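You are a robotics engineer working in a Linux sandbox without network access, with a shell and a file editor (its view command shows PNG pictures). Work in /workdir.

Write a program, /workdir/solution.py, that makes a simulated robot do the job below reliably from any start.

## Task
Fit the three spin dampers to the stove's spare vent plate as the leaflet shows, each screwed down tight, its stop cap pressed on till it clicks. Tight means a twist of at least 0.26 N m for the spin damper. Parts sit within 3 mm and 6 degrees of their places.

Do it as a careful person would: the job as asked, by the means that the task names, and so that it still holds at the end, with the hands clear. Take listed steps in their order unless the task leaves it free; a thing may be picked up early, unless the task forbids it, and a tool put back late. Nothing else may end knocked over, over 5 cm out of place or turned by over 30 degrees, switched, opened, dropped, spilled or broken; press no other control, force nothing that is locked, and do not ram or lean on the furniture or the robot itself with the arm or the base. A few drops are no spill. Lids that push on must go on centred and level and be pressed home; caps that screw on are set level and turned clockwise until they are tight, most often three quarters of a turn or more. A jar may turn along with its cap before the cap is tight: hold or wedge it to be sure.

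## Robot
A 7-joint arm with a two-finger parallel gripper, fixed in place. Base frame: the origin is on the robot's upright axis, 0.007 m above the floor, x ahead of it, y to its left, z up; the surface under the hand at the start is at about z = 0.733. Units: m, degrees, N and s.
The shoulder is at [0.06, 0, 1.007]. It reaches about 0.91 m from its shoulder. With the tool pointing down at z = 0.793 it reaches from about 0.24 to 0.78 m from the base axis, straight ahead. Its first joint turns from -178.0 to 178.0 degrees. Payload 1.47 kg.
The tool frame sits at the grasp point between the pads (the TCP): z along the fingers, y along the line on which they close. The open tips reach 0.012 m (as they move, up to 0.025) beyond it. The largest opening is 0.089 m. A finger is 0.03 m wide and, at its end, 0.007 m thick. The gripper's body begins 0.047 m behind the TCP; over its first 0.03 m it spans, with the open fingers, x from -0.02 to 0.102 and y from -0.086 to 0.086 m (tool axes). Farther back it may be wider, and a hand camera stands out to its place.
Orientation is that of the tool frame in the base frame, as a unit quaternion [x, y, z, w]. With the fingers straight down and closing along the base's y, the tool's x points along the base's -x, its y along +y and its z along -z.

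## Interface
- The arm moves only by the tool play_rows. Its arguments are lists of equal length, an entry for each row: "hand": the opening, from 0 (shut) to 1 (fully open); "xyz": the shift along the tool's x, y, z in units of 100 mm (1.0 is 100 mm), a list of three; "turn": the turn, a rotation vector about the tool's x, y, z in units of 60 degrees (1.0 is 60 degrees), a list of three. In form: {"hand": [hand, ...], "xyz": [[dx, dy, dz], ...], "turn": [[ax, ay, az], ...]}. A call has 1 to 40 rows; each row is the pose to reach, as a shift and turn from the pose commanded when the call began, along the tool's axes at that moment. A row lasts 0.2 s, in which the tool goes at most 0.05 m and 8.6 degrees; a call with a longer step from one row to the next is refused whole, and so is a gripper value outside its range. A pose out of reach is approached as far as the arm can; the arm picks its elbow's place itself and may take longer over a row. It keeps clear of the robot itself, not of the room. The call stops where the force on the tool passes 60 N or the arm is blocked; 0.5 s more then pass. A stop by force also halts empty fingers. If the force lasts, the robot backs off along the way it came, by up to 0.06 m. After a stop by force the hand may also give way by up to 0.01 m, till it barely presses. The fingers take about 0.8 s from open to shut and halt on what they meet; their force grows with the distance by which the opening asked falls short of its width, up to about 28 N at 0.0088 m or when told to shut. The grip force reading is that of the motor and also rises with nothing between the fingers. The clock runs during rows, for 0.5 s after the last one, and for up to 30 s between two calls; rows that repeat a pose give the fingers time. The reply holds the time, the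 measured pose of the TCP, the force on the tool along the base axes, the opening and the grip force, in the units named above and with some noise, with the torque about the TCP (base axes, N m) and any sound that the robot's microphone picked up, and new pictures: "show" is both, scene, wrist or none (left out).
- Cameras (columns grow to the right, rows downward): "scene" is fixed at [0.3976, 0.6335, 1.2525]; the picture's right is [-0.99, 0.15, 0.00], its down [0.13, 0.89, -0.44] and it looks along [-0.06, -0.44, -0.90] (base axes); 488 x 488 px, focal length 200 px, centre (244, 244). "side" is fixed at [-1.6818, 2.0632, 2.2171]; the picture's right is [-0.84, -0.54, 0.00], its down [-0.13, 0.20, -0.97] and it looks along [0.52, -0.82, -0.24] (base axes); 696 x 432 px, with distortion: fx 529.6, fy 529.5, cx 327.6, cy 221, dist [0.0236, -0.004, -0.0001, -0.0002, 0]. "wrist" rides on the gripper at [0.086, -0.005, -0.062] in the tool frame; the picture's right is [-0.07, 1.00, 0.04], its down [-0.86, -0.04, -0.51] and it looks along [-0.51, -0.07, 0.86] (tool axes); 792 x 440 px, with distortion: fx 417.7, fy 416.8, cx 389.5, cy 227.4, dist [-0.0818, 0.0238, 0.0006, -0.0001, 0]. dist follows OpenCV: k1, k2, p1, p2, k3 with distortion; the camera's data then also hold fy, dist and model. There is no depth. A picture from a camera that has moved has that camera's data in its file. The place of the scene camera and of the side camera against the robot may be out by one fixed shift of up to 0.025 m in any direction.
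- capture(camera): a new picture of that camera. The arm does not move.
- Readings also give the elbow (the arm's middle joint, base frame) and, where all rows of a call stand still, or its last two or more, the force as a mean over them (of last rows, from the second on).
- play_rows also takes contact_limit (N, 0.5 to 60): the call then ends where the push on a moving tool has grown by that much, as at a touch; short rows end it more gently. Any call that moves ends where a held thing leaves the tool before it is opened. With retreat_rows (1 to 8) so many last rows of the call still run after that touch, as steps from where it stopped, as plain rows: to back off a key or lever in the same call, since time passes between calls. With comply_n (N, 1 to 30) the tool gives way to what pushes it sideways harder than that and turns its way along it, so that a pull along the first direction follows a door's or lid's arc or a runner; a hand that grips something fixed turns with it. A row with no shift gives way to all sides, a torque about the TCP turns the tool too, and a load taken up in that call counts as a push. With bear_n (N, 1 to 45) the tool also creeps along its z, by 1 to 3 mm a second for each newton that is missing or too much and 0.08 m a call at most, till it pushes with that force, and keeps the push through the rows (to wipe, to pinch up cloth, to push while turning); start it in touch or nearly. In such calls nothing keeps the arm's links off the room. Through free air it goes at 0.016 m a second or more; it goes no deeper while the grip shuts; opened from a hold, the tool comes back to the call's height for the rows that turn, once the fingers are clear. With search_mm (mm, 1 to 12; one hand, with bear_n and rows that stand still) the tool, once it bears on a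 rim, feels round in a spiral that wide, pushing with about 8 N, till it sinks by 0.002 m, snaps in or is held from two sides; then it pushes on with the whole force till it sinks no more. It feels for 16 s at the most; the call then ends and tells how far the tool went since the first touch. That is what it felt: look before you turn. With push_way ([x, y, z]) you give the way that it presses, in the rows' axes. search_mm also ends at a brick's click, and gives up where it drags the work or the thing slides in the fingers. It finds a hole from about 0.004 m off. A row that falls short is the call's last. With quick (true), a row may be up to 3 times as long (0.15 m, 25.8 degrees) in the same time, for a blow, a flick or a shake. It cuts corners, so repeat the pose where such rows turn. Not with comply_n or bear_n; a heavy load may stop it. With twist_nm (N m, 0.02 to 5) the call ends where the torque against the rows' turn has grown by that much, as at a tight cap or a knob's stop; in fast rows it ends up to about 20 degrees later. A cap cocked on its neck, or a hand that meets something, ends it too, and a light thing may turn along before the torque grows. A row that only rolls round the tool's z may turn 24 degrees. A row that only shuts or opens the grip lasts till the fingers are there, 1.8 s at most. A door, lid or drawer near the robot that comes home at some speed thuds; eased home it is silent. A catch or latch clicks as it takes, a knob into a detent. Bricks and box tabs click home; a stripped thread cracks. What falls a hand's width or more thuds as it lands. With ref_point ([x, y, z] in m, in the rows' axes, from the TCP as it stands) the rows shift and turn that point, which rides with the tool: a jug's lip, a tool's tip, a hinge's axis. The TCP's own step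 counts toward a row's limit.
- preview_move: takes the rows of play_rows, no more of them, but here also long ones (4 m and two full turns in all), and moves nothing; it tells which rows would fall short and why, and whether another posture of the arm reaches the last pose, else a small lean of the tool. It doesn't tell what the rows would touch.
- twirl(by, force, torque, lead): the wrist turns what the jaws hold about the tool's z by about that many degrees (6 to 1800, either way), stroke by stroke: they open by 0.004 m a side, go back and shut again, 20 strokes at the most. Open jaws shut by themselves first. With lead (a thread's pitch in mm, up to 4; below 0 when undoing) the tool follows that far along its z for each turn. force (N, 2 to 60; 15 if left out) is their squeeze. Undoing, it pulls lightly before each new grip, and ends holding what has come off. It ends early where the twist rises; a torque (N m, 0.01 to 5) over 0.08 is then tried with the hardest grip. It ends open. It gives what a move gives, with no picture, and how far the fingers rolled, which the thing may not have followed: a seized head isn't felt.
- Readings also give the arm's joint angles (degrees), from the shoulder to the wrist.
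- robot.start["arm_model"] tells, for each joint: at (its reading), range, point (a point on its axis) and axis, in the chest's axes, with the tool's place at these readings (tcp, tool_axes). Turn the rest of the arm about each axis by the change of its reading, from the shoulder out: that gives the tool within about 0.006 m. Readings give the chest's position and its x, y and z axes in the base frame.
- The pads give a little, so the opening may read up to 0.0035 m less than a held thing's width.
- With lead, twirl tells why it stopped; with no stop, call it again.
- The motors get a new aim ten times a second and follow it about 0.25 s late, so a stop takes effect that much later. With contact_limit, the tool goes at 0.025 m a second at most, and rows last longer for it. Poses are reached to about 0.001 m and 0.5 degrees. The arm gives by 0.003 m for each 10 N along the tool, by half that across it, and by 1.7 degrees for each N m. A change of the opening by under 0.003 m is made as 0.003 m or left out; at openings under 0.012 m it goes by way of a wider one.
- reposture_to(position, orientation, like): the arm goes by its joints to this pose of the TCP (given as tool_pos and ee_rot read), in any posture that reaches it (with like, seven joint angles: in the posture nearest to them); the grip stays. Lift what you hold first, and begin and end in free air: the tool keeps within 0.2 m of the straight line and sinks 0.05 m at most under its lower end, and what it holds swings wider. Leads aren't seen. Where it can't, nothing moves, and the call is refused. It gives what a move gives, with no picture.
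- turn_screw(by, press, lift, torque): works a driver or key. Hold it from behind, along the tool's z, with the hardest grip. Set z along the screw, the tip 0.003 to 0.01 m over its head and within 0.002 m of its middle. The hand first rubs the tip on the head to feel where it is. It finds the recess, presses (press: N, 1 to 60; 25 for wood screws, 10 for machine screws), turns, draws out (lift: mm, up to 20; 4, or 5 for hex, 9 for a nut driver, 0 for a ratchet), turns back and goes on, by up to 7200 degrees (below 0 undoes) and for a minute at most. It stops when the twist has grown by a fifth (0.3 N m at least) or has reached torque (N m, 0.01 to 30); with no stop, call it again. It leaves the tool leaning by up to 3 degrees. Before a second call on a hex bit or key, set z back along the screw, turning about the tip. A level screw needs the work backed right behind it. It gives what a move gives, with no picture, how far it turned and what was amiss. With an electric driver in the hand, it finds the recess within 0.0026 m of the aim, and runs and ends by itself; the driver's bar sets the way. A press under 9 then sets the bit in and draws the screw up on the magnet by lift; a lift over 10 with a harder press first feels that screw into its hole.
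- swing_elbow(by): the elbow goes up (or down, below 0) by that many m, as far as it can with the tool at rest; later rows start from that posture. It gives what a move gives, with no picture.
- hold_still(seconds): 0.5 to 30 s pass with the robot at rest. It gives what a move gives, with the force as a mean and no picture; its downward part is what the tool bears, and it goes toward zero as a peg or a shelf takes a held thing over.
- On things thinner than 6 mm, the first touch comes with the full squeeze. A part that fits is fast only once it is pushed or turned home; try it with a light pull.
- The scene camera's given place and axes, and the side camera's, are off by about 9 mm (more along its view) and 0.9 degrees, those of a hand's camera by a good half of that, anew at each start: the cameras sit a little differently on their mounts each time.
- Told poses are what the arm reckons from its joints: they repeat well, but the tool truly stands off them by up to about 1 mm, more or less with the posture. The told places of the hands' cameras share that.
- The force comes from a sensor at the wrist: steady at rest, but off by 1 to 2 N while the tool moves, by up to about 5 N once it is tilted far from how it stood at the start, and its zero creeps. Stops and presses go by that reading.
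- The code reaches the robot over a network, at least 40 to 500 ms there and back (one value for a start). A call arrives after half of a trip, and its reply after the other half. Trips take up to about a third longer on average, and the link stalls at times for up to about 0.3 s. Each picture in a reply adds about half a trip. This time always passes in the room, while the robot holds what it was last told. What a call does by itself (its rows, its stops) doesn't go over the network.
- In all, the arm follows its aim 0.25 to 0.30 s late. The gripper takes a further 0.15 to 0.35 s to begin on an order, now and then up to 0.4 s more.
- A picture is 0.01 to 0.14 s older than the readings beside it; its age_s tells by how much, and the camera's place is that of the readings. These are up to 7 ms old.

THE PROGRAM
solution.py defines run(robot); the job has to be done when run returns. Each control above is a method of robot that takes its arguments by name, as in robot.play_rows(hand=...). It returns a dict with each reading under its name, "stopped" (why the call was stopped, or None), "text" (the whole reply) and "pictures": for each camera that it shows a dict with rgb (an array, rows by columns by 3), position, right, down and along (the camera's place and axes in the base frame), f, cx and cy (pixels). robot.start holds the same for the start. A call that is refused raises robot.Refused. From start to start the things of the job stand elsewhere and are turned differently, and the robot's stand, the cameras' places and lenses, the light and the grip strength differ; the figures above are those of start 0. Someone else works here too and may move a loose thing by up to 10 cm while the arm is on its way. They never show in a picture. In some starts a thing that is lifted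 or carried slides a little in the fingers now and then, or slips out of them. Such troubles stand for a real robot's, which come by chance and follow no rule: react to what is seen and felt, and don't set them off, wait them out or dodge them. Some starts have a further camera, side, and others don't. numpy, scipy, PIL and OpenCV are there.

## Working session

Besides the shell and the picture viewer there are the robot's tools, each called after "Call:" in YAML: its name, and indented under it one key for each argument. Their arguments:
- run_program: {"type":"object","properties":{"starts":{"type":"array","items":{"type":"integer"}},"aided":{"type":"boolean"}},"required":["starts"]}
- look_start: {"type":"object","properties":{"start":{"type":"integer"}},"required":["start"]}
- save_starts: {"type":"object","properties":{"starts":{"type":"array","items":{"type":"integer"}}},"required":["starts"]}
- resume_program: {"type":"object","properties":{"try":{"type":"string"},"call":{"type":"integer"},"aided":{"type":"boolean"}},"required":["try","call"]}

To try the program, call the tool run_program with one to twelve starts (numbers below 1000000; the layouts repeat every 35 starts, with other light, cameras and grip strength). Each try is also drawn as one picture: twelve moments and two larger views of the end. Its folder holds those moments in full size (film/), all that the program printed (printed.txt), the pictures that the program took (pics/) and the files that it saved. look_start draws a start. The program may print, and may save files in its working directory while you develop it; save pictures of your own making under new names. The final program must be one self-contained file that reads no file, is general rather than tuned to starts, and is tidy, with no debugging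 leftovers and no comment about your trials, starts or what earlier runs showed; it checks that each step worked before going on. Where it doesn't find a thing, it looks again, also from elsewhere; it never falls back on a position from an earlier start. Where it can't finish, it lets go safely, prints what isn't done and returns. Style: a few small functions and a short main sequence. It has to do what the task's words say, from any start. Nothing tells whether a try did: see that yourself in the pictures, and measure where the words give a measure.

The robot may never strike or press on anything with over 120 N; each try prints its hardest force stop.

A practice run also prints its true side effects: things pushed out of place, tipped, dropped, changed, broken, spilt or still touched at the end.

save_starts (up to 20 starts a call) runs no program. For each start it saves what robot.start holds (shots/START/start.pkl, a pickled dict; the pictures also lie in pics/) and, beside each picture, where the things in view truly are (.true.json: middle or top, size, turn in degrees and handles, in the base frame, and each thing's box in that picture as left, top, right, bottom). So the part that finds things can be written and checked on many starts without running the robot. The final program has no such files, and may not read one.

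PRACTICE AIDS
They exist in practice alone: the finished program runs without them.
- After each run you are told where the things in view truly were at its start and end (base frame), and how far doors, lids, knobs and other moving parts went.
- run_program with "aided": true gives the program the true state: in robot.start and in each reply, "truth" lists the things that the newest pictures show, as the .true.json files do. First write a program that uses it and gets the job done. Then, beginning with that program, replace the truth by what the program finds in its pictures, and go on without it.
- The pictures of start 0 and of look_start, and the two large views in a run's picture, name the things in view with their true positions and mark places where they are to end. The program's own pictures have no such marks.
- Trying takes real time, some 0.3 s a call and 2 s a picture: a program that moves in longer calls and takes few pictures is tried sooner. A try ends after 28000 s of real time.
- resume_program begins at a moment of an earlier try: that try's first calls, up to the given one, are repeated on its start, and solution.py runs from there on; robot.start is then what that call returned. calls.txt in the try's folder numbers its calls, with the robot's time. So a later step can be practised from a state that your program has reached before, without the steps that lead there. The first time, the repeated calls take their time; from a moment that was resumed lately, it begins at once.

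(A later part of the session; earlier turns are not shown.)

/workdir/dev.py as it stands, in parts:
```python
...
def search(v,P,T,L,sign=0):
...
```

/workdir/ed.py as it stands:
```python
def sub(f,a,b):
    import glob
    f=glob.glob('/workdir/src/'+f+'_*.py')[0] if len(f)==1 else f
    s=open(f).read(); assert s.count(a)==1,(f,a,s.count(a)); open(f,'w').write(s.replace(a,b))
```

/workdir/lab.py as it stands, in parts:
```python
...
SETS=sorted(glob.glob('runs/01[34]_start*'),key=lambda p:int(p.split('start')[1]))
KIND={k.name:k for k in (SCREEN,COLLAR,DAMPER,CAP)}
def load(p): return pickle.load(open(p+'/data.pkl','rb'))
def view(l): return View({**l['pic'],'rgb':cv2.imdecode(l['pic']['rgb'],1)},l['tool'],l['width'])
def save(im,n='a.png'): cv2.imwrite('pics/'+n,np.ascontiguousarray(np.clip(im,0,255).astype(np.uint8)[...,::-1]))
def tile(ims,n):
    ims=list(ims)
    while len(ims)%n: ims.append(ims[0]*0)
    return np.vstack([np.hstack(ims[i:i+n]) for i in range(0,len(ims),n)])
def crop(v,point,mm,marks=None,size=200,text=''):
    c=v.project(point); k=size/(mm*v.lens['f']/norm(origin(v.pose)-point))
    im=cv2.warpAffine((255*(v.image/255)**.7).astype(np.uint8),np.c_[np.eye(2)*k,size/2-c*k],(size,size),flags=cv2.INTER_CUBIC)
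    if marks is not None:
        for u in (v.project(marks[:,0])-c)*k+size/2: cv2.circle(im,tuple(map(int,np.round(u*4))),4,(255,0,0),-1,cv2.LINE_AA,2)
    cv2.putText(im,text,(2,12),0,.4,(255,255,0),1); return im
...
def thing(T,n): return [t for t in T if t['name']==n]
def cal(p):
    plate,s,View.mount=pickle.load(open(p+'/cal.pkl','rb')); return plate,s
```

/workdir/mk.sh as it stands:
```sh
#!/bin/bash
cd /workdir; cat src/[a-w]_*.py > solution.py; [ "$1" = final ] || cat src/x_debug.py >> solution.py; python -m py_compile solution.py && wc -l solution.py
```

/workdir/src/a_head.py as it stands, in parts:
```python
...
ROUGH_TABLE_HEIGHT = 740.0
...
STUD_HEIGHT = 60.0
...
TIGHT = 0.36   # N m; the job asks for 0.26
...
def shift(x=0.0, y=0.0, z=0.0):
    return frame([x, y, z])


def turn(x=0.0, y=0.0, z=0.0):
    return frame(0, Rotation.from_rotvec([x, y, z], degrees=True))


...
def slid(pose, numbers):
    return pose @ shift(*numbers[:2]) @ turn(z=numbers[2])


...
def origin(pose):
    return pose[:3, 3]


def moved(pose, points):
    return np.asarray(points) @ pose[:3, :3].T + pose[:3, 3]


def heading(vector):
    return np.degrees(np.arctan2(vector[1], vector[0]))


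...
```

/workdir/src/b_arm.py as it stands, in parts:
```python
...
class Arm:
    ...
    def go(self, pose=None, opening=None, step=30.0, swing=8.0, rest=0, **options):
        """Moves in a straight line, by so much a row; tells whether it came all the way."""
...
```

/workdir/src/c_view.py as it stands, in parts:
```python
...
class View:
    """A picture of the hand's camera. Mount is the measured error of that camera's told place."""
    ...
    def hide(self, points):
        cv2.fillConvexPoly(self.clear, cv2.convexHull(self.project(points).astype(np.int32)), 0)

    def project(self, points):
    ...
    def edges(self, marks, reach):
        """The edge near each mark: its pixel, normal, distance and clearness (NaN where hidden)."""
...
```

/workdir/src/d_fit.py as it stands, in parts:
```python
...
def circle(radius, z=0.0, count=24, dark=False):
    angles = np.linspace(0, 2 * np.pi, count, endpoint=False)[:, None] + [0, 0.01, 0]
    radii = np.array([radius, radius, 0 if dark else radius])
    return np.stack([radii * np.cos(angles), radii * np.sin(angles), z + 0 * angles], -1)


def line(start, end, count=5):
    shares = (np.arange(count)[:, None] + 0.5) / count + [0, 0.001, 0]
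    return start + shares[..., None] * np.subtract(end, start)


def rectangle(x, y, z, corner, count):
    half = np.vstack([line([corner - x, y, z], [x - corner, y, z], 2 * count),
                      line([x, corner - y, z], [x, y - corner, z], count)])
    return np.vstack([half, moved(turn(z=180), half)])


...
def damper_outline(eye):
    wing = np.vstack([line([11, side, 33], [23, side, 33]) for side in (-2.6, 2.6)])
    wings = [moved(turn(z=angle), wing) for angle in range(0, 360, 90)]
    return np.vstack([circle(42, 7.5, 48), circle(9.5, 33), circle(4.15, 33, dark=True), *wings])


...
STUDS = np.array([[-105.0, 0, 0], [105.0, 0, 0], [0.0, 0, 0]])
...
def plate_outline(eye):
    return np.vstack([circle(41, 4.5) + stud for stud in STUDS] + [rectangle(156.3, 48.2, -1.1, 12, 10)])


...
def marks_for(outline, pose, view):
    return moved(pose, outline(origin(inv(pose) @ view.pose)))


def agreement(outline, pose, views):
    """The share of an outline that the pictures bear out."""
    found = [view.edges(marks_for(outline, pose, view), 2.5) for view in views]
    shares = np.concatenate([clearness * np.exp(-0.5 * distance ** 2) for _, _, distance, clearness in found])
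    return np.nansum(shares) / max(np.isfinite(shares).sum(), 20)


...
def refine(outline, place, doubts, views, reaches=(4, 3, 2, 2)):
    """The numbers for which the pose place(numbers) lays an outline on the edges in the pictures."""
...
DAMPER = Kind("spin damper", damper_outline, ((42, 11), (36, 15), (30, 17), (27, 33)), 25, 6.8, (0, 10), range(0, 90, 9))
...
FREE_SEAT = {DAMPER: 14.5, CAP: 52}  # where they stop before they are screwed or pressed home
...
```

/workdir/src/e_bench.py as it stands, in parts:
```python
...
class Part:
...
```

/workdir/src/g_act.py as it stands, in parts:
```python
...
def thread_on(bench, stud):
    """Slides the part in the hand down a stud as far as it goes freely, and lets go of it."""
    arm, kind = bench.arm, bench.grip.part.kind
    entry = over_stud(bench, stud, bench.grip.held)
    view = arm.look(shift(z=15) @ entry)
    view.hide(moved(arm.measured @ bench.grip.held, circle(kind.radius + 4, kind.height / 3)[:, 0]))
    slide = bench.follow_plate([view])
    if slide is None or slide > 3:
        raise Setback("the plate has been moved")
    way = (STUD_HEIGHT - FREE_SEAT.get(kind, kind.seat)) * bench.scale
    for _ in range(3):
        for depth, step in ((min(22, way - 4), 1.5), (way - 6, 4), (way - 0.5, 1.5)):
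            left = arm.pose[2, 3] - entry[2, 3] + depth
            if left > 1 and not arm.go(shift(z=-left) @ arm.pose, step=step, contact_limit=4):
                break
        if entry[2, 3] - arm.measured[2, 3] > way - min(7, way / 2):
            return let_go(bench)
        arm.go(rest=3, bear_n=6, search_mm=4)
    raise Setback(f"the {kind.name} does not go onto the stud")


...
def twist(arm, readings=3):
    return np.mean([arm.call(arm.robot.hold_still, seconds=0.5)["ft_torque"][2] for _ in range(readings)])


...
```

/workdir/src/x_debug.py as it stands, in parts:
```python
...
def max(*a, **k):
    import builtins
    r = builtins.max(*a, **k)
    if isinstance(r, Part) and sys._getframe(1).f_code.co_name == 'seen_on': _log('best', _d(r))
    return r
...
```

View /workdir/runs/016_start2/film.png

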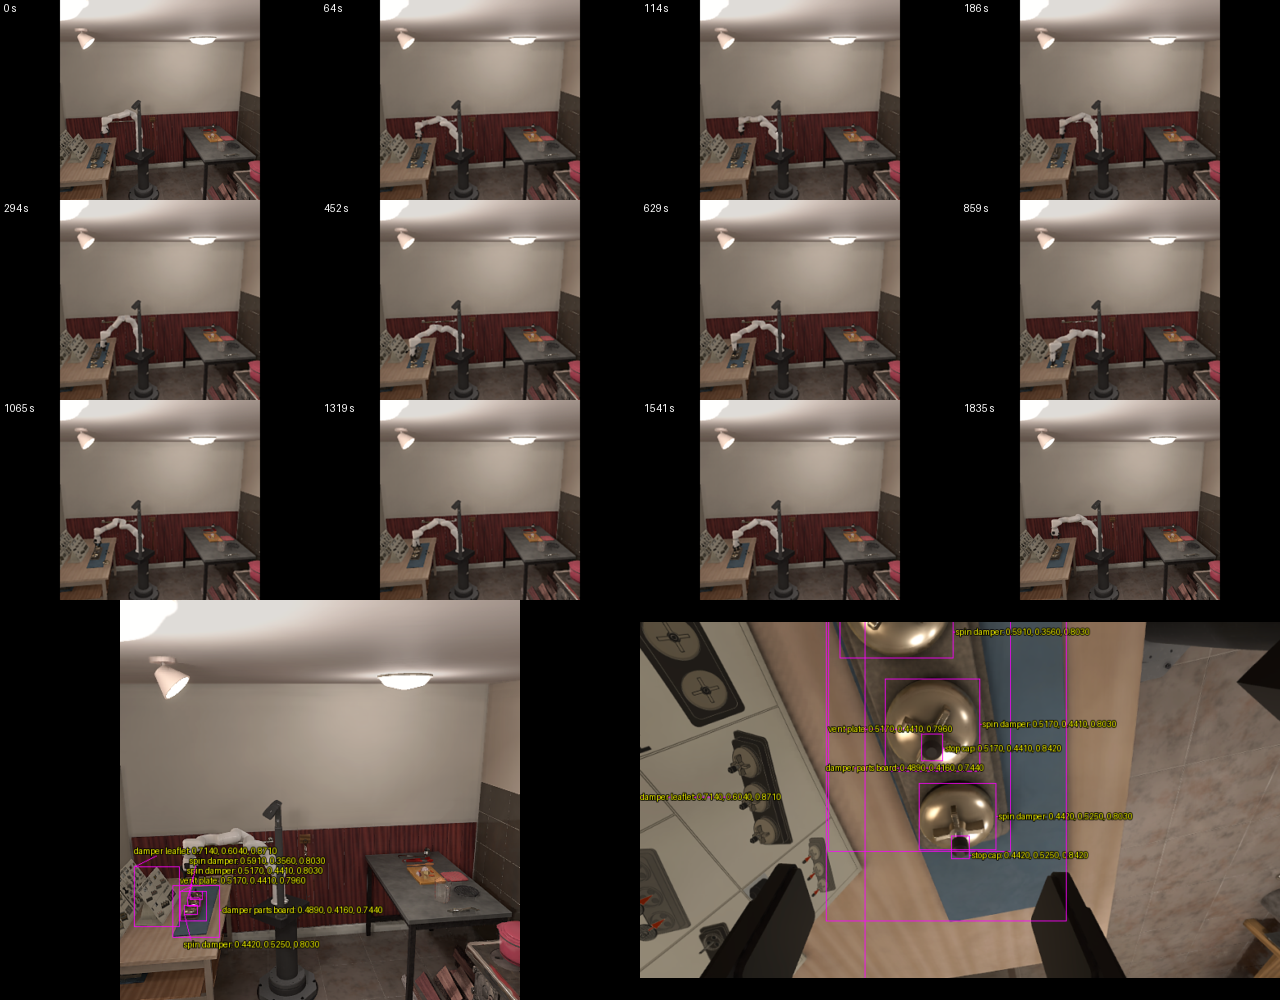

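```bash
cd /workdir && for s in 2 26; do L=runs/016_start$s/log.txt; grep -E "<twist|tighten" $L | awk '{printf "%s ", ($3=="<twist"? $4*1000 : $3 $4); if ($3=="<tighten") print ""}'; grep -E "best" $L | sed 's/  */ /g' | cut -d' ' -f2,4- | sed 's/@\[[^]]*\]//' | tr '\n' ';'; echo; done; L=runs/016_start2/log.txt; awk '/>press_cap/{f=1} />seen_on/{f=0} f' $L runs/016_start26/log.txt | cut -c1-220 | sed 's/  */ /g; s/~ play//' | grep -E "limit|bear|press"; grep -B4 "plate has been" runs/016_start26/log.txt | grep -v '~' | sed 's/  */ /g' | tr '\n' ' '
```

```text
2 >tighten0.002 7 117 117 140 157 173 203 230 210 237 243 247 247 260 273 243 283 287 277 273 233 420 <tightenTrue 
-2 >tighten-0.002 -13 157 207 210 187 223 200 220 233 227 250 227 230 237 217 673 <tightenTrue 
-17 >tighten-0.017 -13 93 140 150 170 177 213 183 197 140 533 <tightenTrue 
92 best screen t0 q0.68 err[-0.1 0.5 1.9] tt0;126 best screen t1 q0.66 err[-0.1 -0.2 1.8] tt0;160 best screen t0 q0.67 err[-0.4 0.6 1.5] tt0;193 best collar t2 q0.69 err[0.2 0.3 0. ] tt0;225 best collar t3 q0.71 err[ 0.2 0.9 -0.1] tt0;257 best collar t1 q0.69 err[-0. 0.4 -0.3] tt0;289 best damper t1 q0.54 err[0.2 0.5 0.1] tt0;458 best damper t1 q0.56 err[ 0.5 0.8 -1. ] tt0;490 best damper t2 q0.55 err[ 0.5 0.3 -0.4] tt0;636 best damper t2 q0.59 err[ 0.5 0.6 -1.2] tt0;668 best damper t2 q0.56 err[ 0.6 0.1 -0.8] tt0;794 best damper t2 q0.57 err[-0.3 0.1 -1.5] tt0;825 best cap t1 q0.74 err[-0.5 -0.4 -0.2] tt0;841 best cap t1 q0.71 err[-0.1 0.6 -0.4] tt0;872 best cap t0 q0.72 err[0.2 0.2 0. ] tt0;887 best cap t2 q0.71 err[ 0.1 0.7 -0.1] tt0;918 best cap t1 q0.73 err[-0.7 0.2 -0.2] tt0;934 best cap t1 q0.70 err[-0.5 0. -0.2] tt0;
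0 >tighten0.000 10 60 83 103 127 100 127 163 180 203 177 177 213 197 467 <tightenTrue 
0 >tighten0.000 3 107 93 130 117 137 173 163 213 220 213 197 180 187 497 <tightenTrue 
-2 >tighten-0.002 -3 123 107 120 160 190 187 207 203 230 200 200 253 323 443 <tightenTrue 
66 best screen t0 q0.64 err[-0.3 -0.5 0.2] tt0;100 best screen t1 q0.67 err[-0.5 -0.6 0.2] tt0;134 best screen t0 q0.65 err[-0.3 -0.8 0.2] tt0;167 best collar t2 q0.67 err[ 0. -0.7 -0.1] tt0;199 best collar t0 q0.69 err[-0.2 -0.1 -0.1] tt0;231 best collar t0 q0.70 err[-0.2 -0.3 -0.2] tt0;263 best damper t1 q0.54 err[ 0.3 -0.7 -0.8] tt0;410 best damper t1 q0.56 err[ 0.3 -0.4 -1.1] tt0;442 best damper t1 q0.57 err[ 0. -0.5 -1.4] tt0;590 best damper t1 q0.57 err[-0.3 -0.4 -1.4] tt0;622 best damper t1 q0.59 err[-0.4 -0.4 -1.3] tt0;770 best damper t1 q0.56 err[-0.6 -0.5 -0.8] tt0;816 best cap t5 q0.28;862 best cap t7 q0.29;893 best cap t1 q0.72 err[-0. -0.9 0.1] tt0;910 best cap t1 q0.71 err[-0.3 -0.5 -0.3] tt0;956 best cap t2 q0.32;2176 cap t2 q0.30;2231 cap t0 q0.74 err[-1. -0.1 0.1] tt0;2272 cap t1 q0.69 err[-0.7 -0.4 -0. ] tt0;2328 cap t0 q0.74 err[-0.6 -0.4 0.1] tt0;2366 cap t1 q0.71 err[-0.4 -0.4 0.2] tt0;
 825 1646 >press_cap 0
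 829 1655  {'contact_limit': 3} [442.2 525.8 876.4] j7 1 F [-0.2 -0.2 0.5] Tz 0.0 w 0.0 stopped in row 14: the force on the tool changed by as much as was asked; the commanded pose now lies on the row's line, as
 830 1658  {'bear_n': 8, 'comply_n': 2} [442.6 526. 876.2] j7 1 F [-1.4 -2.3 8.6] Tz -0.01 w 0.0
 831 1660  {'bear_n': 12, 'comply_n': 2} [442.5 525.6 876.1] j7 1 F [-0.3 -0.8 11.5] Tz -0.01 w 0.0
 832 1663  {'bear_n': 16, 'comply_n': 2} [442.2 525.3 875.1] j7 1 F [-1.5 -2.4 16.3] Tz 0.0 w 0.0 heard: snap
 872 1726 >press_cap 1
 876 1735  {'contact_limit': 3} [591.9 356.5 876.2] j7 1 F [-0.2 -0.1 -0.2] Tz -0.01 w 0.0 stopped in row 13: the force on the tool changed by as much as was asked; the commanded pose now lies on the row's line, 
 877 1738  {'bear_n': 8, 'comply_n': 2} [592.2 357. 876.3] j7 1 F [-2. -1.4 8.6] Tz -0.02 w 0.0
 878 1740  {'bear_n': 12, 'comply_n': 2} [591.6 356.8 875.3] j7 1 F [-2.5 -1.6 12.4] Tz 0.0 w 0.0 heard: snap
 918 1804 >press_cap 2
 922 1812  {'contact_limit': 3} [516.6 441.6 876.4] j7 0 F [-0.1 0. 1.1] Tz -0.03 w 0.0 stopped in row 13: the force on the tool changed by as much as was asked; the commanded pose now lies on the row's line, 
 923 1815  {'bear_n': 8, 'comply_n': 2} [517. 441.9 876.2] j7 0 F [-1.1 -1.4 7.9] Tz -0.02 w 0.0
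 924 1817  {'bear_n': 12, 'comply_n': 2} [516.8 441.9 876.1] j7 0 F [-1.1 -1.5 11.3] Tz -0.03 w 0.0
 925 1820  {'bear_n': 16, 'comply_n': 2} [516.3 441.4 875.1] j7 0 F [-1.9 -1.1 15.8] Tz -0.03 w 0.0 heard: snap
 893 1968 >press_cap 0
 897 1978  {'contact_limit': 3} [634.7 35.1 868.3] j7 0 F [0. 0. 0.7] Tz 0.01 w 0.0 stopped in row 14: the force on the tool changed by as much as was asked; the commanded pose now lies on the row's line, as f
 898 1981  {'bear_n': 8, 'comply_n': 2} [635. 35.2 868.2] j7 0 F [-0.5 0.3 8. ] Tz 0.0 w 0.0
 899 1984  {'bear_n': 12, 'comply_n': 2} [634.9 35.4 868.1] j7 0 F [-0.6 -0.3 12. ] Tz 0.0 w 0.0
 900 1986  {'bear_n': 16, 'comply_n': 2} [635.1 35.4 868. ] j7 0 F [-2.2 -0.5 16.4] Tz 0.0 w 0.0
 901 1989  {'bear_n': 21, 'comply_n': 2} [634.3 35.3 867. ] j7 0 F [-1.7 -0.1 21. ] Tz 0.0 w 0.0 heard: snap
1033 2231 >press_cap 1
1037 2241  {'contact_limit': 3} [ 612.3 -190.1 868.5] j7 0 F [-0.4 0.5 0.8] Tz 0.0 w 0.0 stopped in row 14: the force on the tool changed by as much as was asked; the commanded pose now lies on the row's line,
1038 2244  {'bear_n': 8, 'comply_n': 2} [ 612.5 -190.3 868.4] j7 0 F [-2.3 1.1 8.6] Tz 0.01 w 0.0
1039 2246  {'bear_n': 12, 'comply_n': 2} [ 612.4 -190.3 868.3] j7 0 F [-2. 0.6 12. ] Tz 0.01 w 0.0
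1040 2249  {'bear_n': 16, 'comply_n': 2} [ 612.4 -190.4 868.3] j7 0 F [-2.6 1.1 15.9] Tz 0.0 w 0.0
1041 2251  {'bear_n': 21, 'comply_n': 2} [ 611.9 -190.4 868.2] j7 0 F [-1.4 1.2 19.9] Tz 0.0 w 0.0
1042 2254  {'bear_n': 26, 'comply_n': 2} [ 611.9 -190.3 868.1] j7 0 F [-2.5 1.1 26.2] Tz 0.0 w 0.0
1043 2257  {'bear_n': 32, 'comply_n': 2} [ 611.2 -190.3 867.2] j7 0 F [-1.4 1.1 31.7] Tz -0.02 w 0.0 heard: snap
1083 2328 >press_cap 2
1087 2338  {'contact_limit': 3} [623.5 -77.3 868.4] j7 0 F [-0.1 0.3 0.8] Tz 0.0 w 0.0 stopped in row 14: the force on the tool changed by as much as was asked; the commanded pose now lies on the row's line, as
1088 2341  {'bear_n': 8, 'comply_n': 2} [624.2 -77.6 868.2] j7 0 F [-1.8 0.1 7.4] Tz 0.0 w 0.0
1089 2343  {'bear_n': 12, 'comply_n': 2} [623.8 -77.7 868.2] j7 0 F [-0.2 0.5 10.7] Tz 0.0 w 0.0
1090 2346  {'bear_n': 16, 'comply_n': 2} [624.1 -77.7 868. ] j7 0 F [-2.8 1. 16.5] Tz 0.0 w 0.0
1091 2348  {'bear_n': 21, 'comply_n': 2} [623.8 -77.6 867.9] j7 0 F [-2.1 0.7 21.3] Tz 0.0 w 0.0
1092 2351  {'bear_n': 26, 'comply_n': 2} [623.4 -77.4 867.1] j7 0 F [-3. 0.2 26.6] Tz 0.01 w 0.0 heard: snap
 790 1772 <refine [ 0.4 -1. -0.5]  790 1772 <agreement 0.413  790 1772 <follow_plate None  790 1772 !!SETBACK thread_on the plate has been moved --  836 1859 <refine [ 0.3 -1.2 -0.4]  836 1859 <agreement 0.416  836 1859 <follow_plate None  836 1859 !!SETBACK thread_on the plate has been moved --  930 2042 <refine [-0.1 0.4 0.4]  930 2042 <agreement 0.481  930 2042 <follow_plate None  930 2042 !!SETBACK thread_on the plate has been moved --  976 2128 <refine [-0.1 0.1 0.5]  976 2128 <agreement 0.472  976 2128 <follow_plate None  976 2128 !!SETBACK thread_on the plate has been moved 
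```

```bash
cd /workdir
cat > /tmp/a.py <<'E'
exec(open('lab.py').read())
ims=[]
for p in (SETS[0],SETS[5],SETS[11]):
    D=load(p); plate,s=cal(p); V=[view(l) for l in D['log']]
    parts=[Part(KIND[n],P,q) for _,n,P,q in pickle.load(open(p+'/parts.pkl','rb')) if n=='spin damper']
    c=[]
    for part in parts:
        for v in V:
            u=v.project(part.middle); e=origin(inv(part.pose)@v.pose)
            if 80<u[0]<710 and 60<u[1]<380 and v.clear[int(u[1]),int(u[0])] and norm(e)<330: c.append((np.degrees(np.arctan2(norm(e[:2]),e[2])),part,v))
    c.sort(key=lambda t:-t[0])
    for a,part,v in c[:3]+[c[len(c)//2]]:
        m=marks_for(lambda e:np.vstack([damper_outline(e),circle(42,0,48)]),part.pose,v)
        ims.append(crop(v,part.middle,120,m,380,'%d'%a))
save(tile(ims,4))
E
python /tmp/a.py
```

```text
(no output)
```

View /workdir/pics/a.png

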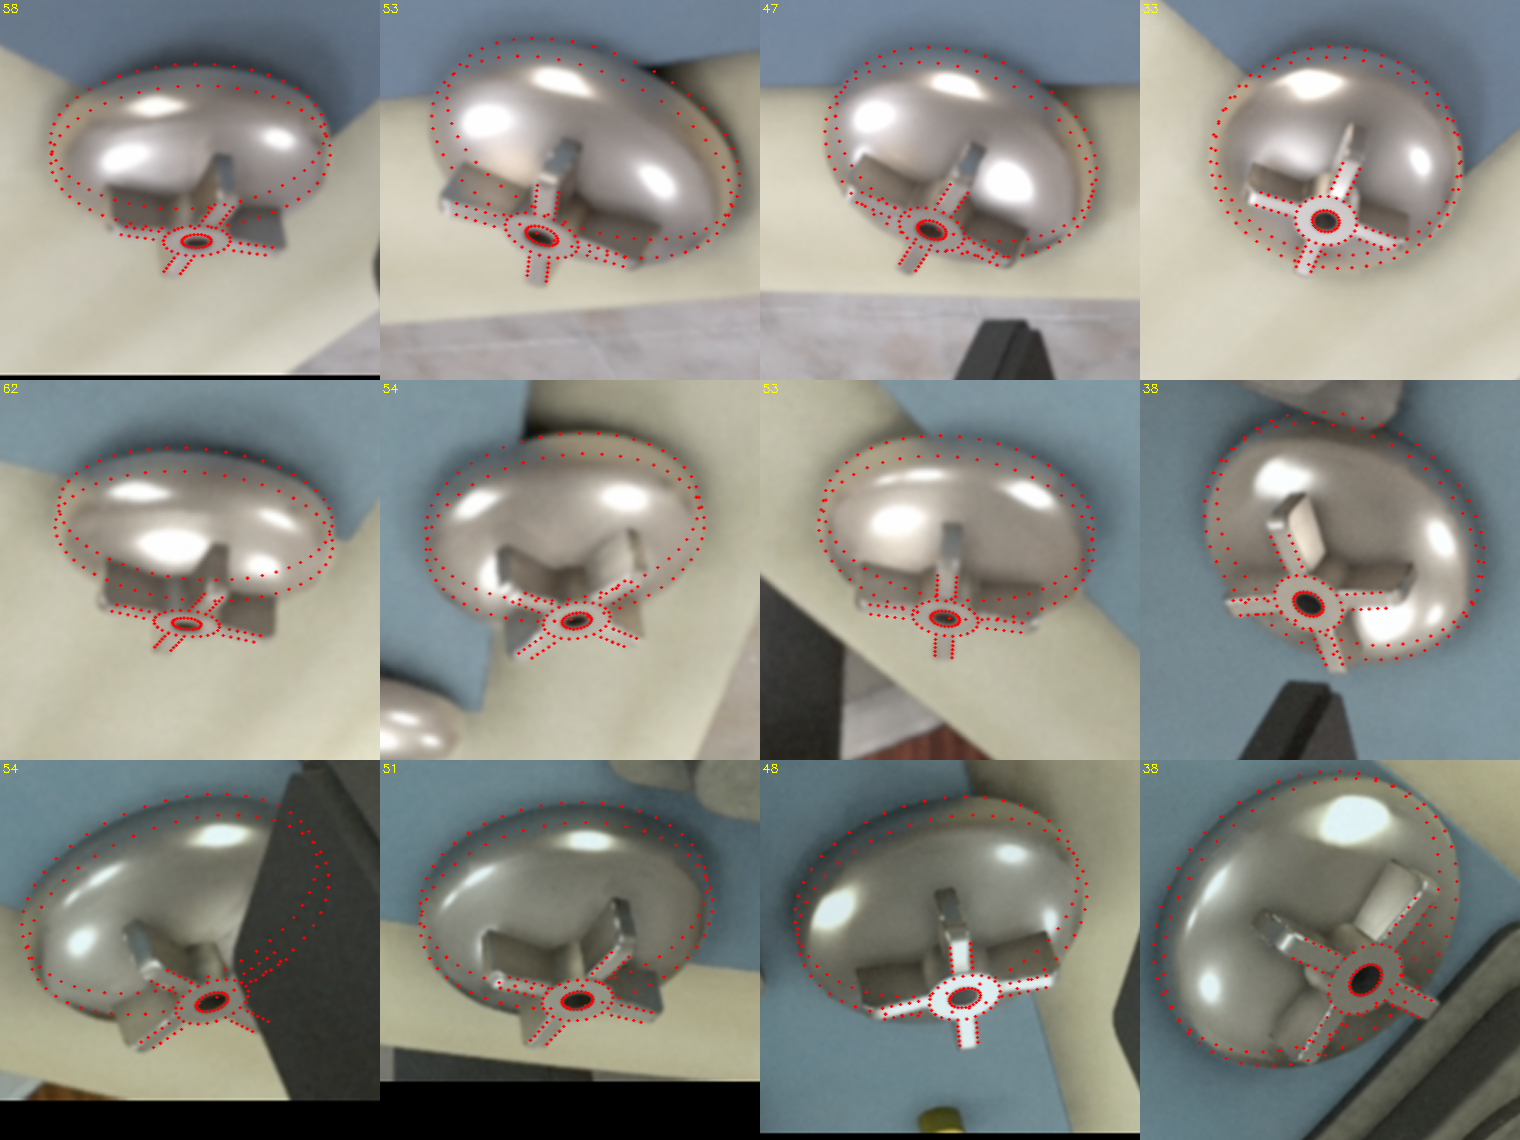

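```bash
cd /workdir && cat > /tmp/a.py <<'E'
exec(open('lab.py').read())
def dome(radius, half_height, z, eye):
    ball = shift(z=z) @ np.diag([radius, radius, half_height, 1])
    eye = moved(inv(ball), eye)
    facing = turn(z=heading(eye)) @ turn(y=heading([eye[2], norm(eye[:2])]))
    return moved(ball @ facing, circle(np.sqrt(1 - 1 / (eye @ eye)), 1 / norm(eye), 60))
def top(eye):
    wing = np.vstack([line([11, side, 33], [23, side, 33]) for side in (-2.6, 2.6)])
    wings = [moved(turn(z=angle), wing) for angle in range(0, 360, 90)]
    return np.vstack([circle(9.5, 33), circle(4.15, 33, dark=True), *wings])
data=[]
for p in SETS[::2]:
    D=load(p); plate,s=cal(p); V=[view(l) for l in D['log']]
    for _,n,P,q in pickle.load(open(p+'/parts.pkl','rb')):
        if n!='spin damper': continue
        part=Part(DAMPER,P,q); vs=[]
        for v in V:
            u=v.project(part.middle); e=origin(inv(part.pose)@v.pose)
            if 80<u[0]<710 and 60<u[1]<380 and v.clear[int(u[1]),int(u[0])] and norm(e)<260: vs.append(v)
        vs=vs[:6]
        x=refine(top,lambda n:P@shift(*n),[3,3,3],vs)
        for v in vs: v.mount=View.mount
        T=[t for l in D['log'] for t in thing(l['truth'],n) if norm(np.multiply(t['centre'],1000)-part.middle)<10][0]
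        data.append((P@shift(*x),vs)); print(x,moved(P@shift(*x),[0,0,16.5])-np.multiply(T['centre'],1000),np.multiply(T['size'],1000/s),end=' | ')
def res(k):
    r=[]
    for P,vs in data:
        for v in vs:
            _,_,d,c=v.edges(marks_for(lambda e:dome(*k,e),P,v),2.5); r.append(c*np.exp(-.5*d*d))
    return -np.nanmean(np.concatenate(r))
from scipy.optimize import minimize
for k0 in ([42,10,8],[42,13,5]):
    o=minimize(res,k0,method='Nelder-Mead',options=dict(maxfev=80,initial_simplex=np.array(k0)+np.r_[np.zeros((1,3)),np.diag([.5,2,1])])); print('\n',o.x.round(2).tolist(),o.fun)
E
python /tmp/a.py
```

```text
[-0.   0.1  0.3] [ 1.   0.5 -0.7] [83.5 83.5 32.4] | [-0.   0.1 -0.2] [ 0.8  1.1 -0.5] [83.5 83.5 32.4] | [ 0. -0. -0.] [ 0.7  0.5 -0.4] [83.5 83.5 32.4] | [0.  0.  0.1] [-0.3  0.  -0.4] [83.7 83.7 33.1] | [ 0.1 -0.  -0. ] [-0.7 -0.1 -0.3] [83.7 83.7 33.1] | [-0.  0. -0.] [ 0.2 -0.1 -0.6] [83.7 83.7 33.1] | [0. 0. 0.] [ 1.4 -0.3 -1.7] [84. 84. 33.] | [-0.1  0.2 -0.8] [ 0.9 -0.5 -2. ] [84. 84. 33.] | [ 0.  0. -0.] [ 0.2 -0.7 -2.2] [84. 84. 33.] | [ 0.   0.1 -0.2] [ 0.  -0.5 -1.5] [84.1 84.1 32.8] | [-0.1  0.  -0.1] [ 0.2 -0.6 -1.6] [84.1 84.1 32.8] | [-0.  -0.1 -0.1] [-0.4 -0.9 -1.6] [84.1 84.1 32.8] | [-0.   0.  -0.1] [ 0.  -1.4 -0.7] [84.1 84.1 33.4] | [-0.2  0.2 -0. ] [ 1.  -1.3 -0.9] [84.1 84.1 33.4] | [0.  0.1 0.1] [ 0.6 -0.7 -1. ] [84.1 84.1 33.4] | [-0.   0.1 -0. ] [ 0.5 -0.6  0.2] [84.5 84.5 33.2] | [-0.  -0.2  0.2] [-0.2 -0.1  0.3] [84.5 84.5 33.2] | [ 0.1  0.  -0.2] [-0.3 -0.7 -0.7] [84.5 84.5 33.2] | [ 0.  -0.1 -0.1] [ 0.9  0.  -0.7] [84.  84.  33.4] | [-0.   0.1 -0.2] [-0.1  0.3 -1. ] [84.  84.  33.4] | [-0.1  0.  -0.3] [ 0.4 -0.4 -0.7] [84.  84.  33.4] | 
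 [41.96, 11.8, 7.03] -0.5724614939890067

 [41.92, 14.05, 6.65] -0.5725819806711581
```

```bash
cd /workdir && python - <<'E'
from ed import sub
sub('d','''def damper_outline(eye):
    wing =''','''def dome_outline(eye):
    ball = shift(z=7) @ np.diag([42, 42, 13, 1])
    eye = moved(inv(ball), eye)
    facing = turn(z=heading(eye)) @ turn(y=heading([eye[2], norm(eye[:2])]))
    return moved(ball @ facing, circle(np.sqrt(1 - 1 / (eye @ eye)), 1 / norm(eye), 48))


def damper_outline(eye):
    wing =''')
sub('d','circle(42, 7.5, 48), circle(9.5, 33)','dome_outline(eye), circle(9.5, 33)')
sub('d','''def plate_outline(eye):
    return np.vstack([circle(41, 4.5) + stud for stud in STUDS] + [rectangle(156.3, 48.2, -1.1, 12, 10)])
''','''def plate_outline(covered, eye):
    """The plate's edge and its rings; on the covered studs a damper shows in place of the ring."""
    feet = STUDS + [0, 0, DAMPER.seat]
    rings = [np.vstack([dome_outline(eye - foot), circle(9.5, 33)]) + foot if stud in covered
             else circle(41, 4.5, 48) + STUDS[stud] for stud, foot in enumerate(feet)]
    return np.vstack([*rings, rectangle(156.3, 48.2, -1.1, 12, 10)])
''')
E
cat > /tmp/a.py <<'E'
exec(open('lab.py').read())
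from functools import partial
rng=np.random.default_rng(0)
for p in ('runs/016_start26','runs/016_start2'):
    D=load(p); View.mount=D['mount']; L=D['log']; i=0; txt=open(p+'/log.txt').read().split('\n')
    done=[int(l.split()[0]) for l in txt if '<tighten True' in l]; out=[]
    while i<len(L):
        l=L[i]; k=1 if 'thread_on' in l['tag'] else 3 if 'seen_on' in l['tag'] else 5 if 'survey' in l['tag'] else 0
        if not k: i+=1; continue
        V=[view(x) for x in L[i:i+k]]; i+=k
        if k==1: kind=KIND[l['held'][0]]; V[0].hide(moved(l['tool']@l['held'][1], circle(kind.radius + 4, kind.height / 3)[:, 0]))
        o=partial(plate_outline,[j for j,n in enumerate(done) if n<l['n']])
        def f(g):
            x=refine(o, lambda numbers: slid(g, numbers), [3, 3, 2], V, (8, 4, 2, 2)); P=slid(g,x)
            return agreement(o,P,V), norm(moved(P,STUDS)-moved(l['plate'],STUDS),axis=1).max()
        w=[f(slid(l['plate'],n)) for n in ([12,0,0],[-30,0,0],[0,15,0],[100,0,0])]
        out.append('%d:%.2f/%.1f(%s)'%(k,*f(l['plate']),' '.join('%d'%(100*q) for q,e in w if e>3)))
    print(*out)
E
python /tmp/a.py
```

```text
1:0.83/1.0(31 39 32 20) 3:0.79/0.3(40 41 33 44) 1:0.85/0.6(38 38 36 52) 3:0.80/0.3(45 42 38 35) 1:0.91/0.4(42 45 27 62) 3:0.82/0.2(40 40 32 36) 1:0.76/2.2(34 32 36 23) 3:0.86/0.1(42 43 37 42) 1:0.79/0.5(36 44 41 31) 3:0.83/0.3(44 42 38 35) 1:0.81/0.4(40 47 34 45) 3:0.84/0.1(40 43 35 35) 1:0.85/0.4(33 43 41 23) 3:0.64/0.2(42 37 35 46) 3:0.71/0.5(40 36 34 46) 1:0.84/1.0(37 39 44 58) 3:0.57/0.7(39 38 33 31) 3:0.65/0.5(39 35 31 29) 1:0.83/0.6(36 44 38 39) 3:0.51/0.4(35 30 31 35) 3:0.61/0.7(36 30 29 36) 1:0.56/2.0(29 31 33 24) 5:0.63/0.3(45 35 36 47) 3:0.62/0.5(37 34 34 44) 1:0.59/2.0(30 30 28 34) 5:0.61/0.3(46 37 37 34) 3:0.62/0.4(37 33 34 44) 1:0.58/2.5(33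 29 28 31) 3:0.63/0.4(38 35 33 42) 3:0.60/0.6(38 33 34 43) 1:0.57/1.1(33 33 29 25) 5:0.62/0.5(43 34 39 33) 3:0.61/0.7(38 34 35 33) 1:0.58/0.9(35 34 30 26) 5:0.60/0.5(45 37 36 34) 3:0.60/0.8(38 34 36 33) 1:0.57/1.2(29 34 30 27) 3:0.61/0.7(39 33 36 34) 3:0.61/0.8(38 32 34 32) 1:0.62/1.0(43 35 32 42) 3:0.60/0.7(37 30 35 52) 3:0.61/0.6(36 31 33 48)
5:0.84/0.3(56 43 43 60) 1:0.90/0.5(45 36 39 35) 3:0.82/0.2(41 43 36 42) 1:0.89/0.4(46 42 36 38) 3:0.83/0.2(52 44 39 37) 1:0.90/0.3(43 46 34 47) 3:0.83/0.1(42 46 38 36) 1:0.84/0.3(43 40 39 37) 3:0.83/0.2(42 46 42 38) 1:0.85/0.3(39 41 41 33) 3:0.82/0.1(53 46 40 37) 1:0.85/0.2(43 46 34 45) 3:0.84/0.2(43 45 39 36) 1:0.88/0.4(40 47 38 65) 3:0.65/0.2(43 39 41 63) 3:0.71/0.5(41 37 39 42) 1:0.91/0.4(46 41 42 68) 3:0.58/0.3(45 40 37 36) 3:0.66/0.9(44 38 36 31) 1:0.76/0.1(45 42 40 35) 3:0.54/0.2(41 31 34 32) 3:0.59/0.5(39 31 33 34) 1:0.59/1.0(37 32 33 30) 3:0.59/0.3(41 35 38 36) 3:0.61/0.5(40 34 37 36) 1:0.62/0.3(40 33 35 45) 3:0.59/0.1(41 36 37 46) 3:0.62/0.1(40 35 37 46) 1:0.61/0.5(41 38 30 49) 3:0.60/0.5(39 32 36 45) 3:0.61/0.6(40 33 36 34)
```

```bash
cd /workdir && grep -c dome_outline src/d_fit.py && python - <<'E'
from ed import sub
sub('a','import cached_property, lru_cache','import cached_property, lru_cache, partial')
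sub('d','''def dome_outline(eye):
    ball = shift(z=7) @ np.diag([42, 42, 13, 1])
    eye = moved(inv(ball), eye)
    facing = turn(z=heading(eye)) @ turn(y=heading([eye[2], norm(eye[:2])]))
    return moved(ball @ facing, circle(np.sqrt(1 - 1 / (eye @ eye)), 1 / norm(eye), 48))
''','''DOME = shift(z=7) @ np.diag([42, 42, 13, 1])  # makes a damper's dome of the unit ball


def dome_outline(eye):
    eye = moved(inv(DOME), eye)
    facing = turn(z=heading(eye)) @ turn(y=heading([eye[2], norm(eye[:2])]))
    return moved(DOME @ facing, circle(np.sqrt(1 - 1 / (eye @ eye)), 1 / norm(eye), 48))


def behind_dome(points, eye):
    points, eye = moved(inv(DOME), points), moved(inv(DOME), eye)
    return norm(np.cross(points, eye), axis=1) < 0.98 * norm(points - eye, axis=1)
''')
sub('d','''    feet = STUDS + [0, 0, DAMPER.seat]
    rings = [np.vstack([dome_outline(eye - foot), circle(9.5, 33)]) + foot if stud in covered
             else circle(41, 4.5, 48) + STUDS[stud] for stud, foot in enumerate(feet)]
    return np.vstack([*rings, rectangle(156.3, 48.2, -1.1, 12, 10)])
''','''    feet = STUDS[covered] + [0, 0, DAMPER.seat]
    marks = np.vstack([rectangle(156.3, 48.2, -1.1, 12, 10), *(circle(41, 4.5, 48) + stud for stud in STUDS),
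                       *(dome_outline(eye - foot) + foot for foot in feet)])
    for foot in feet:
        marks = marks[~behind_dome(marks[:, 0] - foot, eye - foot)]
    return np.vstack([marks, *(circle(9.5, 33) + foot for foot in feet)])
''')
E
python /tmp/a.py | tr ' ' '\n' | grep : | cut -d'(' -f1 | tr '\n' ' '
cat > /tmp/b.py <<'E'
exec(open('lab.py').read())
p='runs/016_start26'
D=load(p); View.mount=D['mount']; L=D['log']; ims=[]
for l in [[l for l in L if 'thread_on' in l['tag']][-4],L[-1]]:
    v=view(l); im=v.image.copy()
    m=marks_for(partial(plate_outline,[0,1,2]),l['plate'],v); _,_,d,c=v.edges(m,2.5); q=np.nan_to_num(c*np.exp(-.5*d*d))
    for u,k in zip(v.project(m[:,0]),q): cv2.circle(im,tuple(map(int,np.round(u))),1,(255*(k<.5).item(),255*(k>=.5).item(),0),-1)
    ims.append(im)
save(tile(ims,2))
E
python /tmp/b.py
```

```text
3
1:0.83/1.0 3:0.79/0.3 1:0.85/0.6 3:0.80/0.3 1:0.91/0.4 3:0.82/0.2 1:0.76/2.2 3:0.86/0.1 1:0.79/0.5 3:0.83/0.3 1:0.81/0.4 3:0.84/0.1 1:0.85/0.4 3:0.64/0.2 3:0.69/0.5 1:0.84/1.0 3:0.57/0.7 3:0.62/0.4 1:0.83/0.6 3:0.55/0.4 3:0.63/0.7 1:0.61/2.0 5:0.67/0.3 3:0.64/0.5 1:0.62/2.1 5:0.66/0.3 3:0.63/0.4 1:0.63/2.5 3:0.63/0.4 3:0.62/0.6 1:0.60/1.7 5:0.65/0.4 3:0.62/0.6 1:0.59/1.8 5:0.65/0.4 3:0.62/0.7 1:0.61/1.7 3:0.63/0.7 3:0.62/0.7 1:0.63/1.1 3:0.62/0.7 3:0.64/0.6 5:0.84/0.3 1:0.90/0.5 3:0.82/0.2 1:0.89/0.4 3:0.83/0.2 1:0.90/0.3 3:0.83/0.1 1:0.84/0.3 3:0.83/0.2 1:0.85/0.3 3:0.82/0.1 1:0.85/0.2 3:0.84/0.2 1:0.88/0.4 3:0.65/0.2 3:0.72/0.5 1:0.91/0.4 3:0.58/0.2 3:0.66/0.9 1:0.76/0.1 3:0.58/0.3 3:0.63/0.5 1:0.64/1.2 3:0.63/0.3 3:0.65/0.4 1:0.62/0.5 3:0.63/0.1 3:0.65/0.2 1:0.65/0.5 3:0.64/0.5 3:0.65/0.6 
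```

View /workdir/pics/a.png

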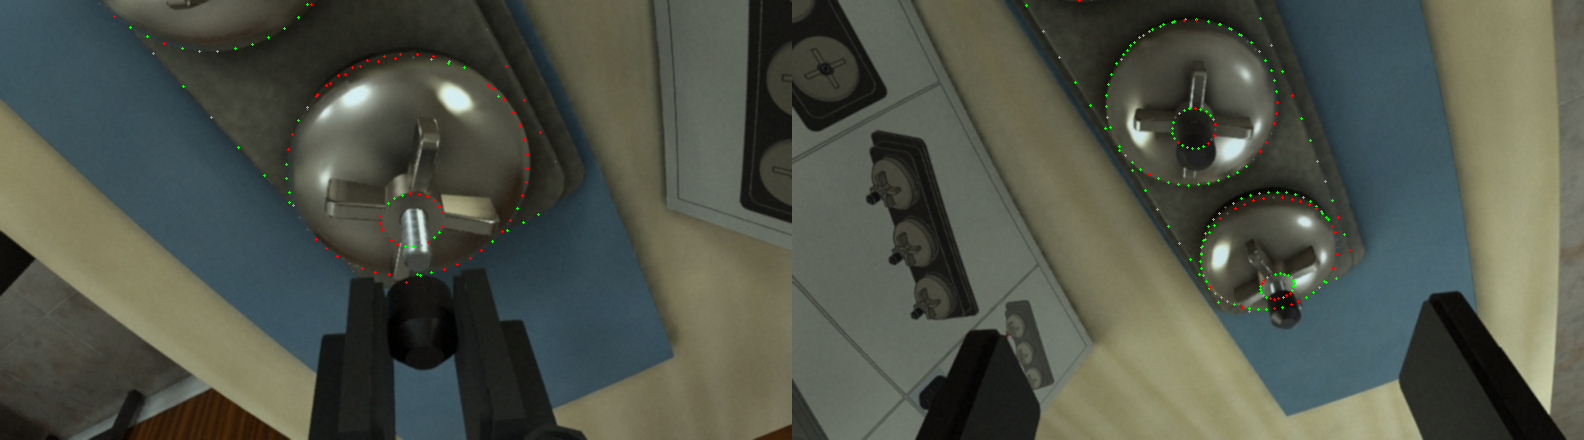

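```bash
cd /workdir && python - <<'E'
from ed import sub
sub('e','''        pose = slid(guess, refine(plate_outline, lambda numbers: slid(guess, numbers), [3, 3, 2], views, (8, 4, 2, 2)))
        if agreement(plate_outline, pose, views) < 0.5:
            return None
''','''        outline = partial(plate_outline, [stud for kind, stud in self.fitted if kind is DAMPER])
        pose = slid(guess, refine(outline, lambda numbers: slid(guess, numbers), [3, 3, 2], views, (8, 4, 2, 2)))
        if agreement(outline, pose, views) < (0.5 if outline.args[0] else 0.6):
            return None
''')
sub('e','if slide > 0.5 and len(views) > 1:','if slide > 0.7 and len(views) > 1:')
sub('g','if slide is None or slide > 3:','if slide is None or slide > 5:')
sub('b','''        self.free_height = ROUGH_TABLE_HEIGHT + 200
''','''        self.free_height, self.clicks = ROUGH_TABLE_HEIGHT + 200, 0
''')
sub('b','''from refusal
''','''from refusal
        self.clicks += "snap" in self.reply["text"]
''')
sub('g','''    for step in range(40):
        felt = twist(arm) - slack
        if felt > TIGHT:
            return True
        if step > 12 and felt < 0.07:
            return False
        arm.go(arm.pose @ turn(z=0.7 if felt > 0.22 else 1.5))
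    return False
''','''    felt = []
    while len(felt) < 15 or len(felt) < 90 and np.mean(felt[-10:]) > 0.07:
        arm.go(arm.pose @ turn(z=0.8))
        felt.append(arm.reply["ft_torque"][2] - slack)
        if felt[-1] > TIGHT and twist(arm) - slack > TIGHT:
            return True
    return False
''')
sub('g','''        if "snap" in arm.reply["text"]:
            break
        arm.go(rest=8, bear_n=force, comply_n=2)
    clicked = "snap" in arm.reply["text"]
''','''        if not arm.clicks:
            arm.go(rest=8, bear_n=force, comply_n=2)
''')
sub('g','if not clicked:','if not arm.clicks:')
sub('g','''    way = (STUD_HEIGHT - FREE_SEAT''','''    arm.clicks = 0
    way = (STUD_HEIGHT - FREE_SEAT''')
E
cat > lg.py <<'E'
import sys,re,glob
# usage: lg.py RUN [START [from to]]
run=sys.argv[1]
if len(sys.argv)>3:
    a,b=int(sys.argv[3]),int(sys.argv[4])
    for l in open(f'runs/{run}_start{sys.argv[2]}/log.txt'):
        w=l.split()
        if w and w[0].isdigit() and a<=int(w[0])<=b and not (len(sys.argv)>5 and '~' in l and not re.search('stopped|heard|bear|short',l)):
            print(w[0],re.sub(r'\s+',' ',' '.join(w[2:])).replace('~ play','~').replace("'contact_limit'",'cl').replace('the force on the tool changed by as much as was asked','FORCE').replace('[ ','[').replace(' ]',']')[:170].split('; the commanded')[0])
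else:
    for p in sorted(glob.glob(f'runs/{run}_start'+(sys.argv[2] if len(sys.argv)>2 else '*')),key=lambda p:int(p.split('start')[1])):
        o=[]
        for l in open(p+'/log.txt'):
            w=l.split()
            if 'SETBACK' in l: o.append(w[0]+' !'+' '.join(w[4:])[:44].replace('the ',''))
            elif '<choose_grip' in l and 'lean0' not in l: o.append(w[0]+' '+w[4])
            elif 'search_mm' in l: o.append(w[0]+' search')
            elif 'heard' in l and 'snap' not in l: o.append(w[0]+' '+l.split('heard:')[1].strip()[:20])
            elif 'Traceback' in l: o.append('CRASH')
        print(p.split('_')[1],'; '.join(o))
E
./mk.sh
```

```text
1216 solution.py
```

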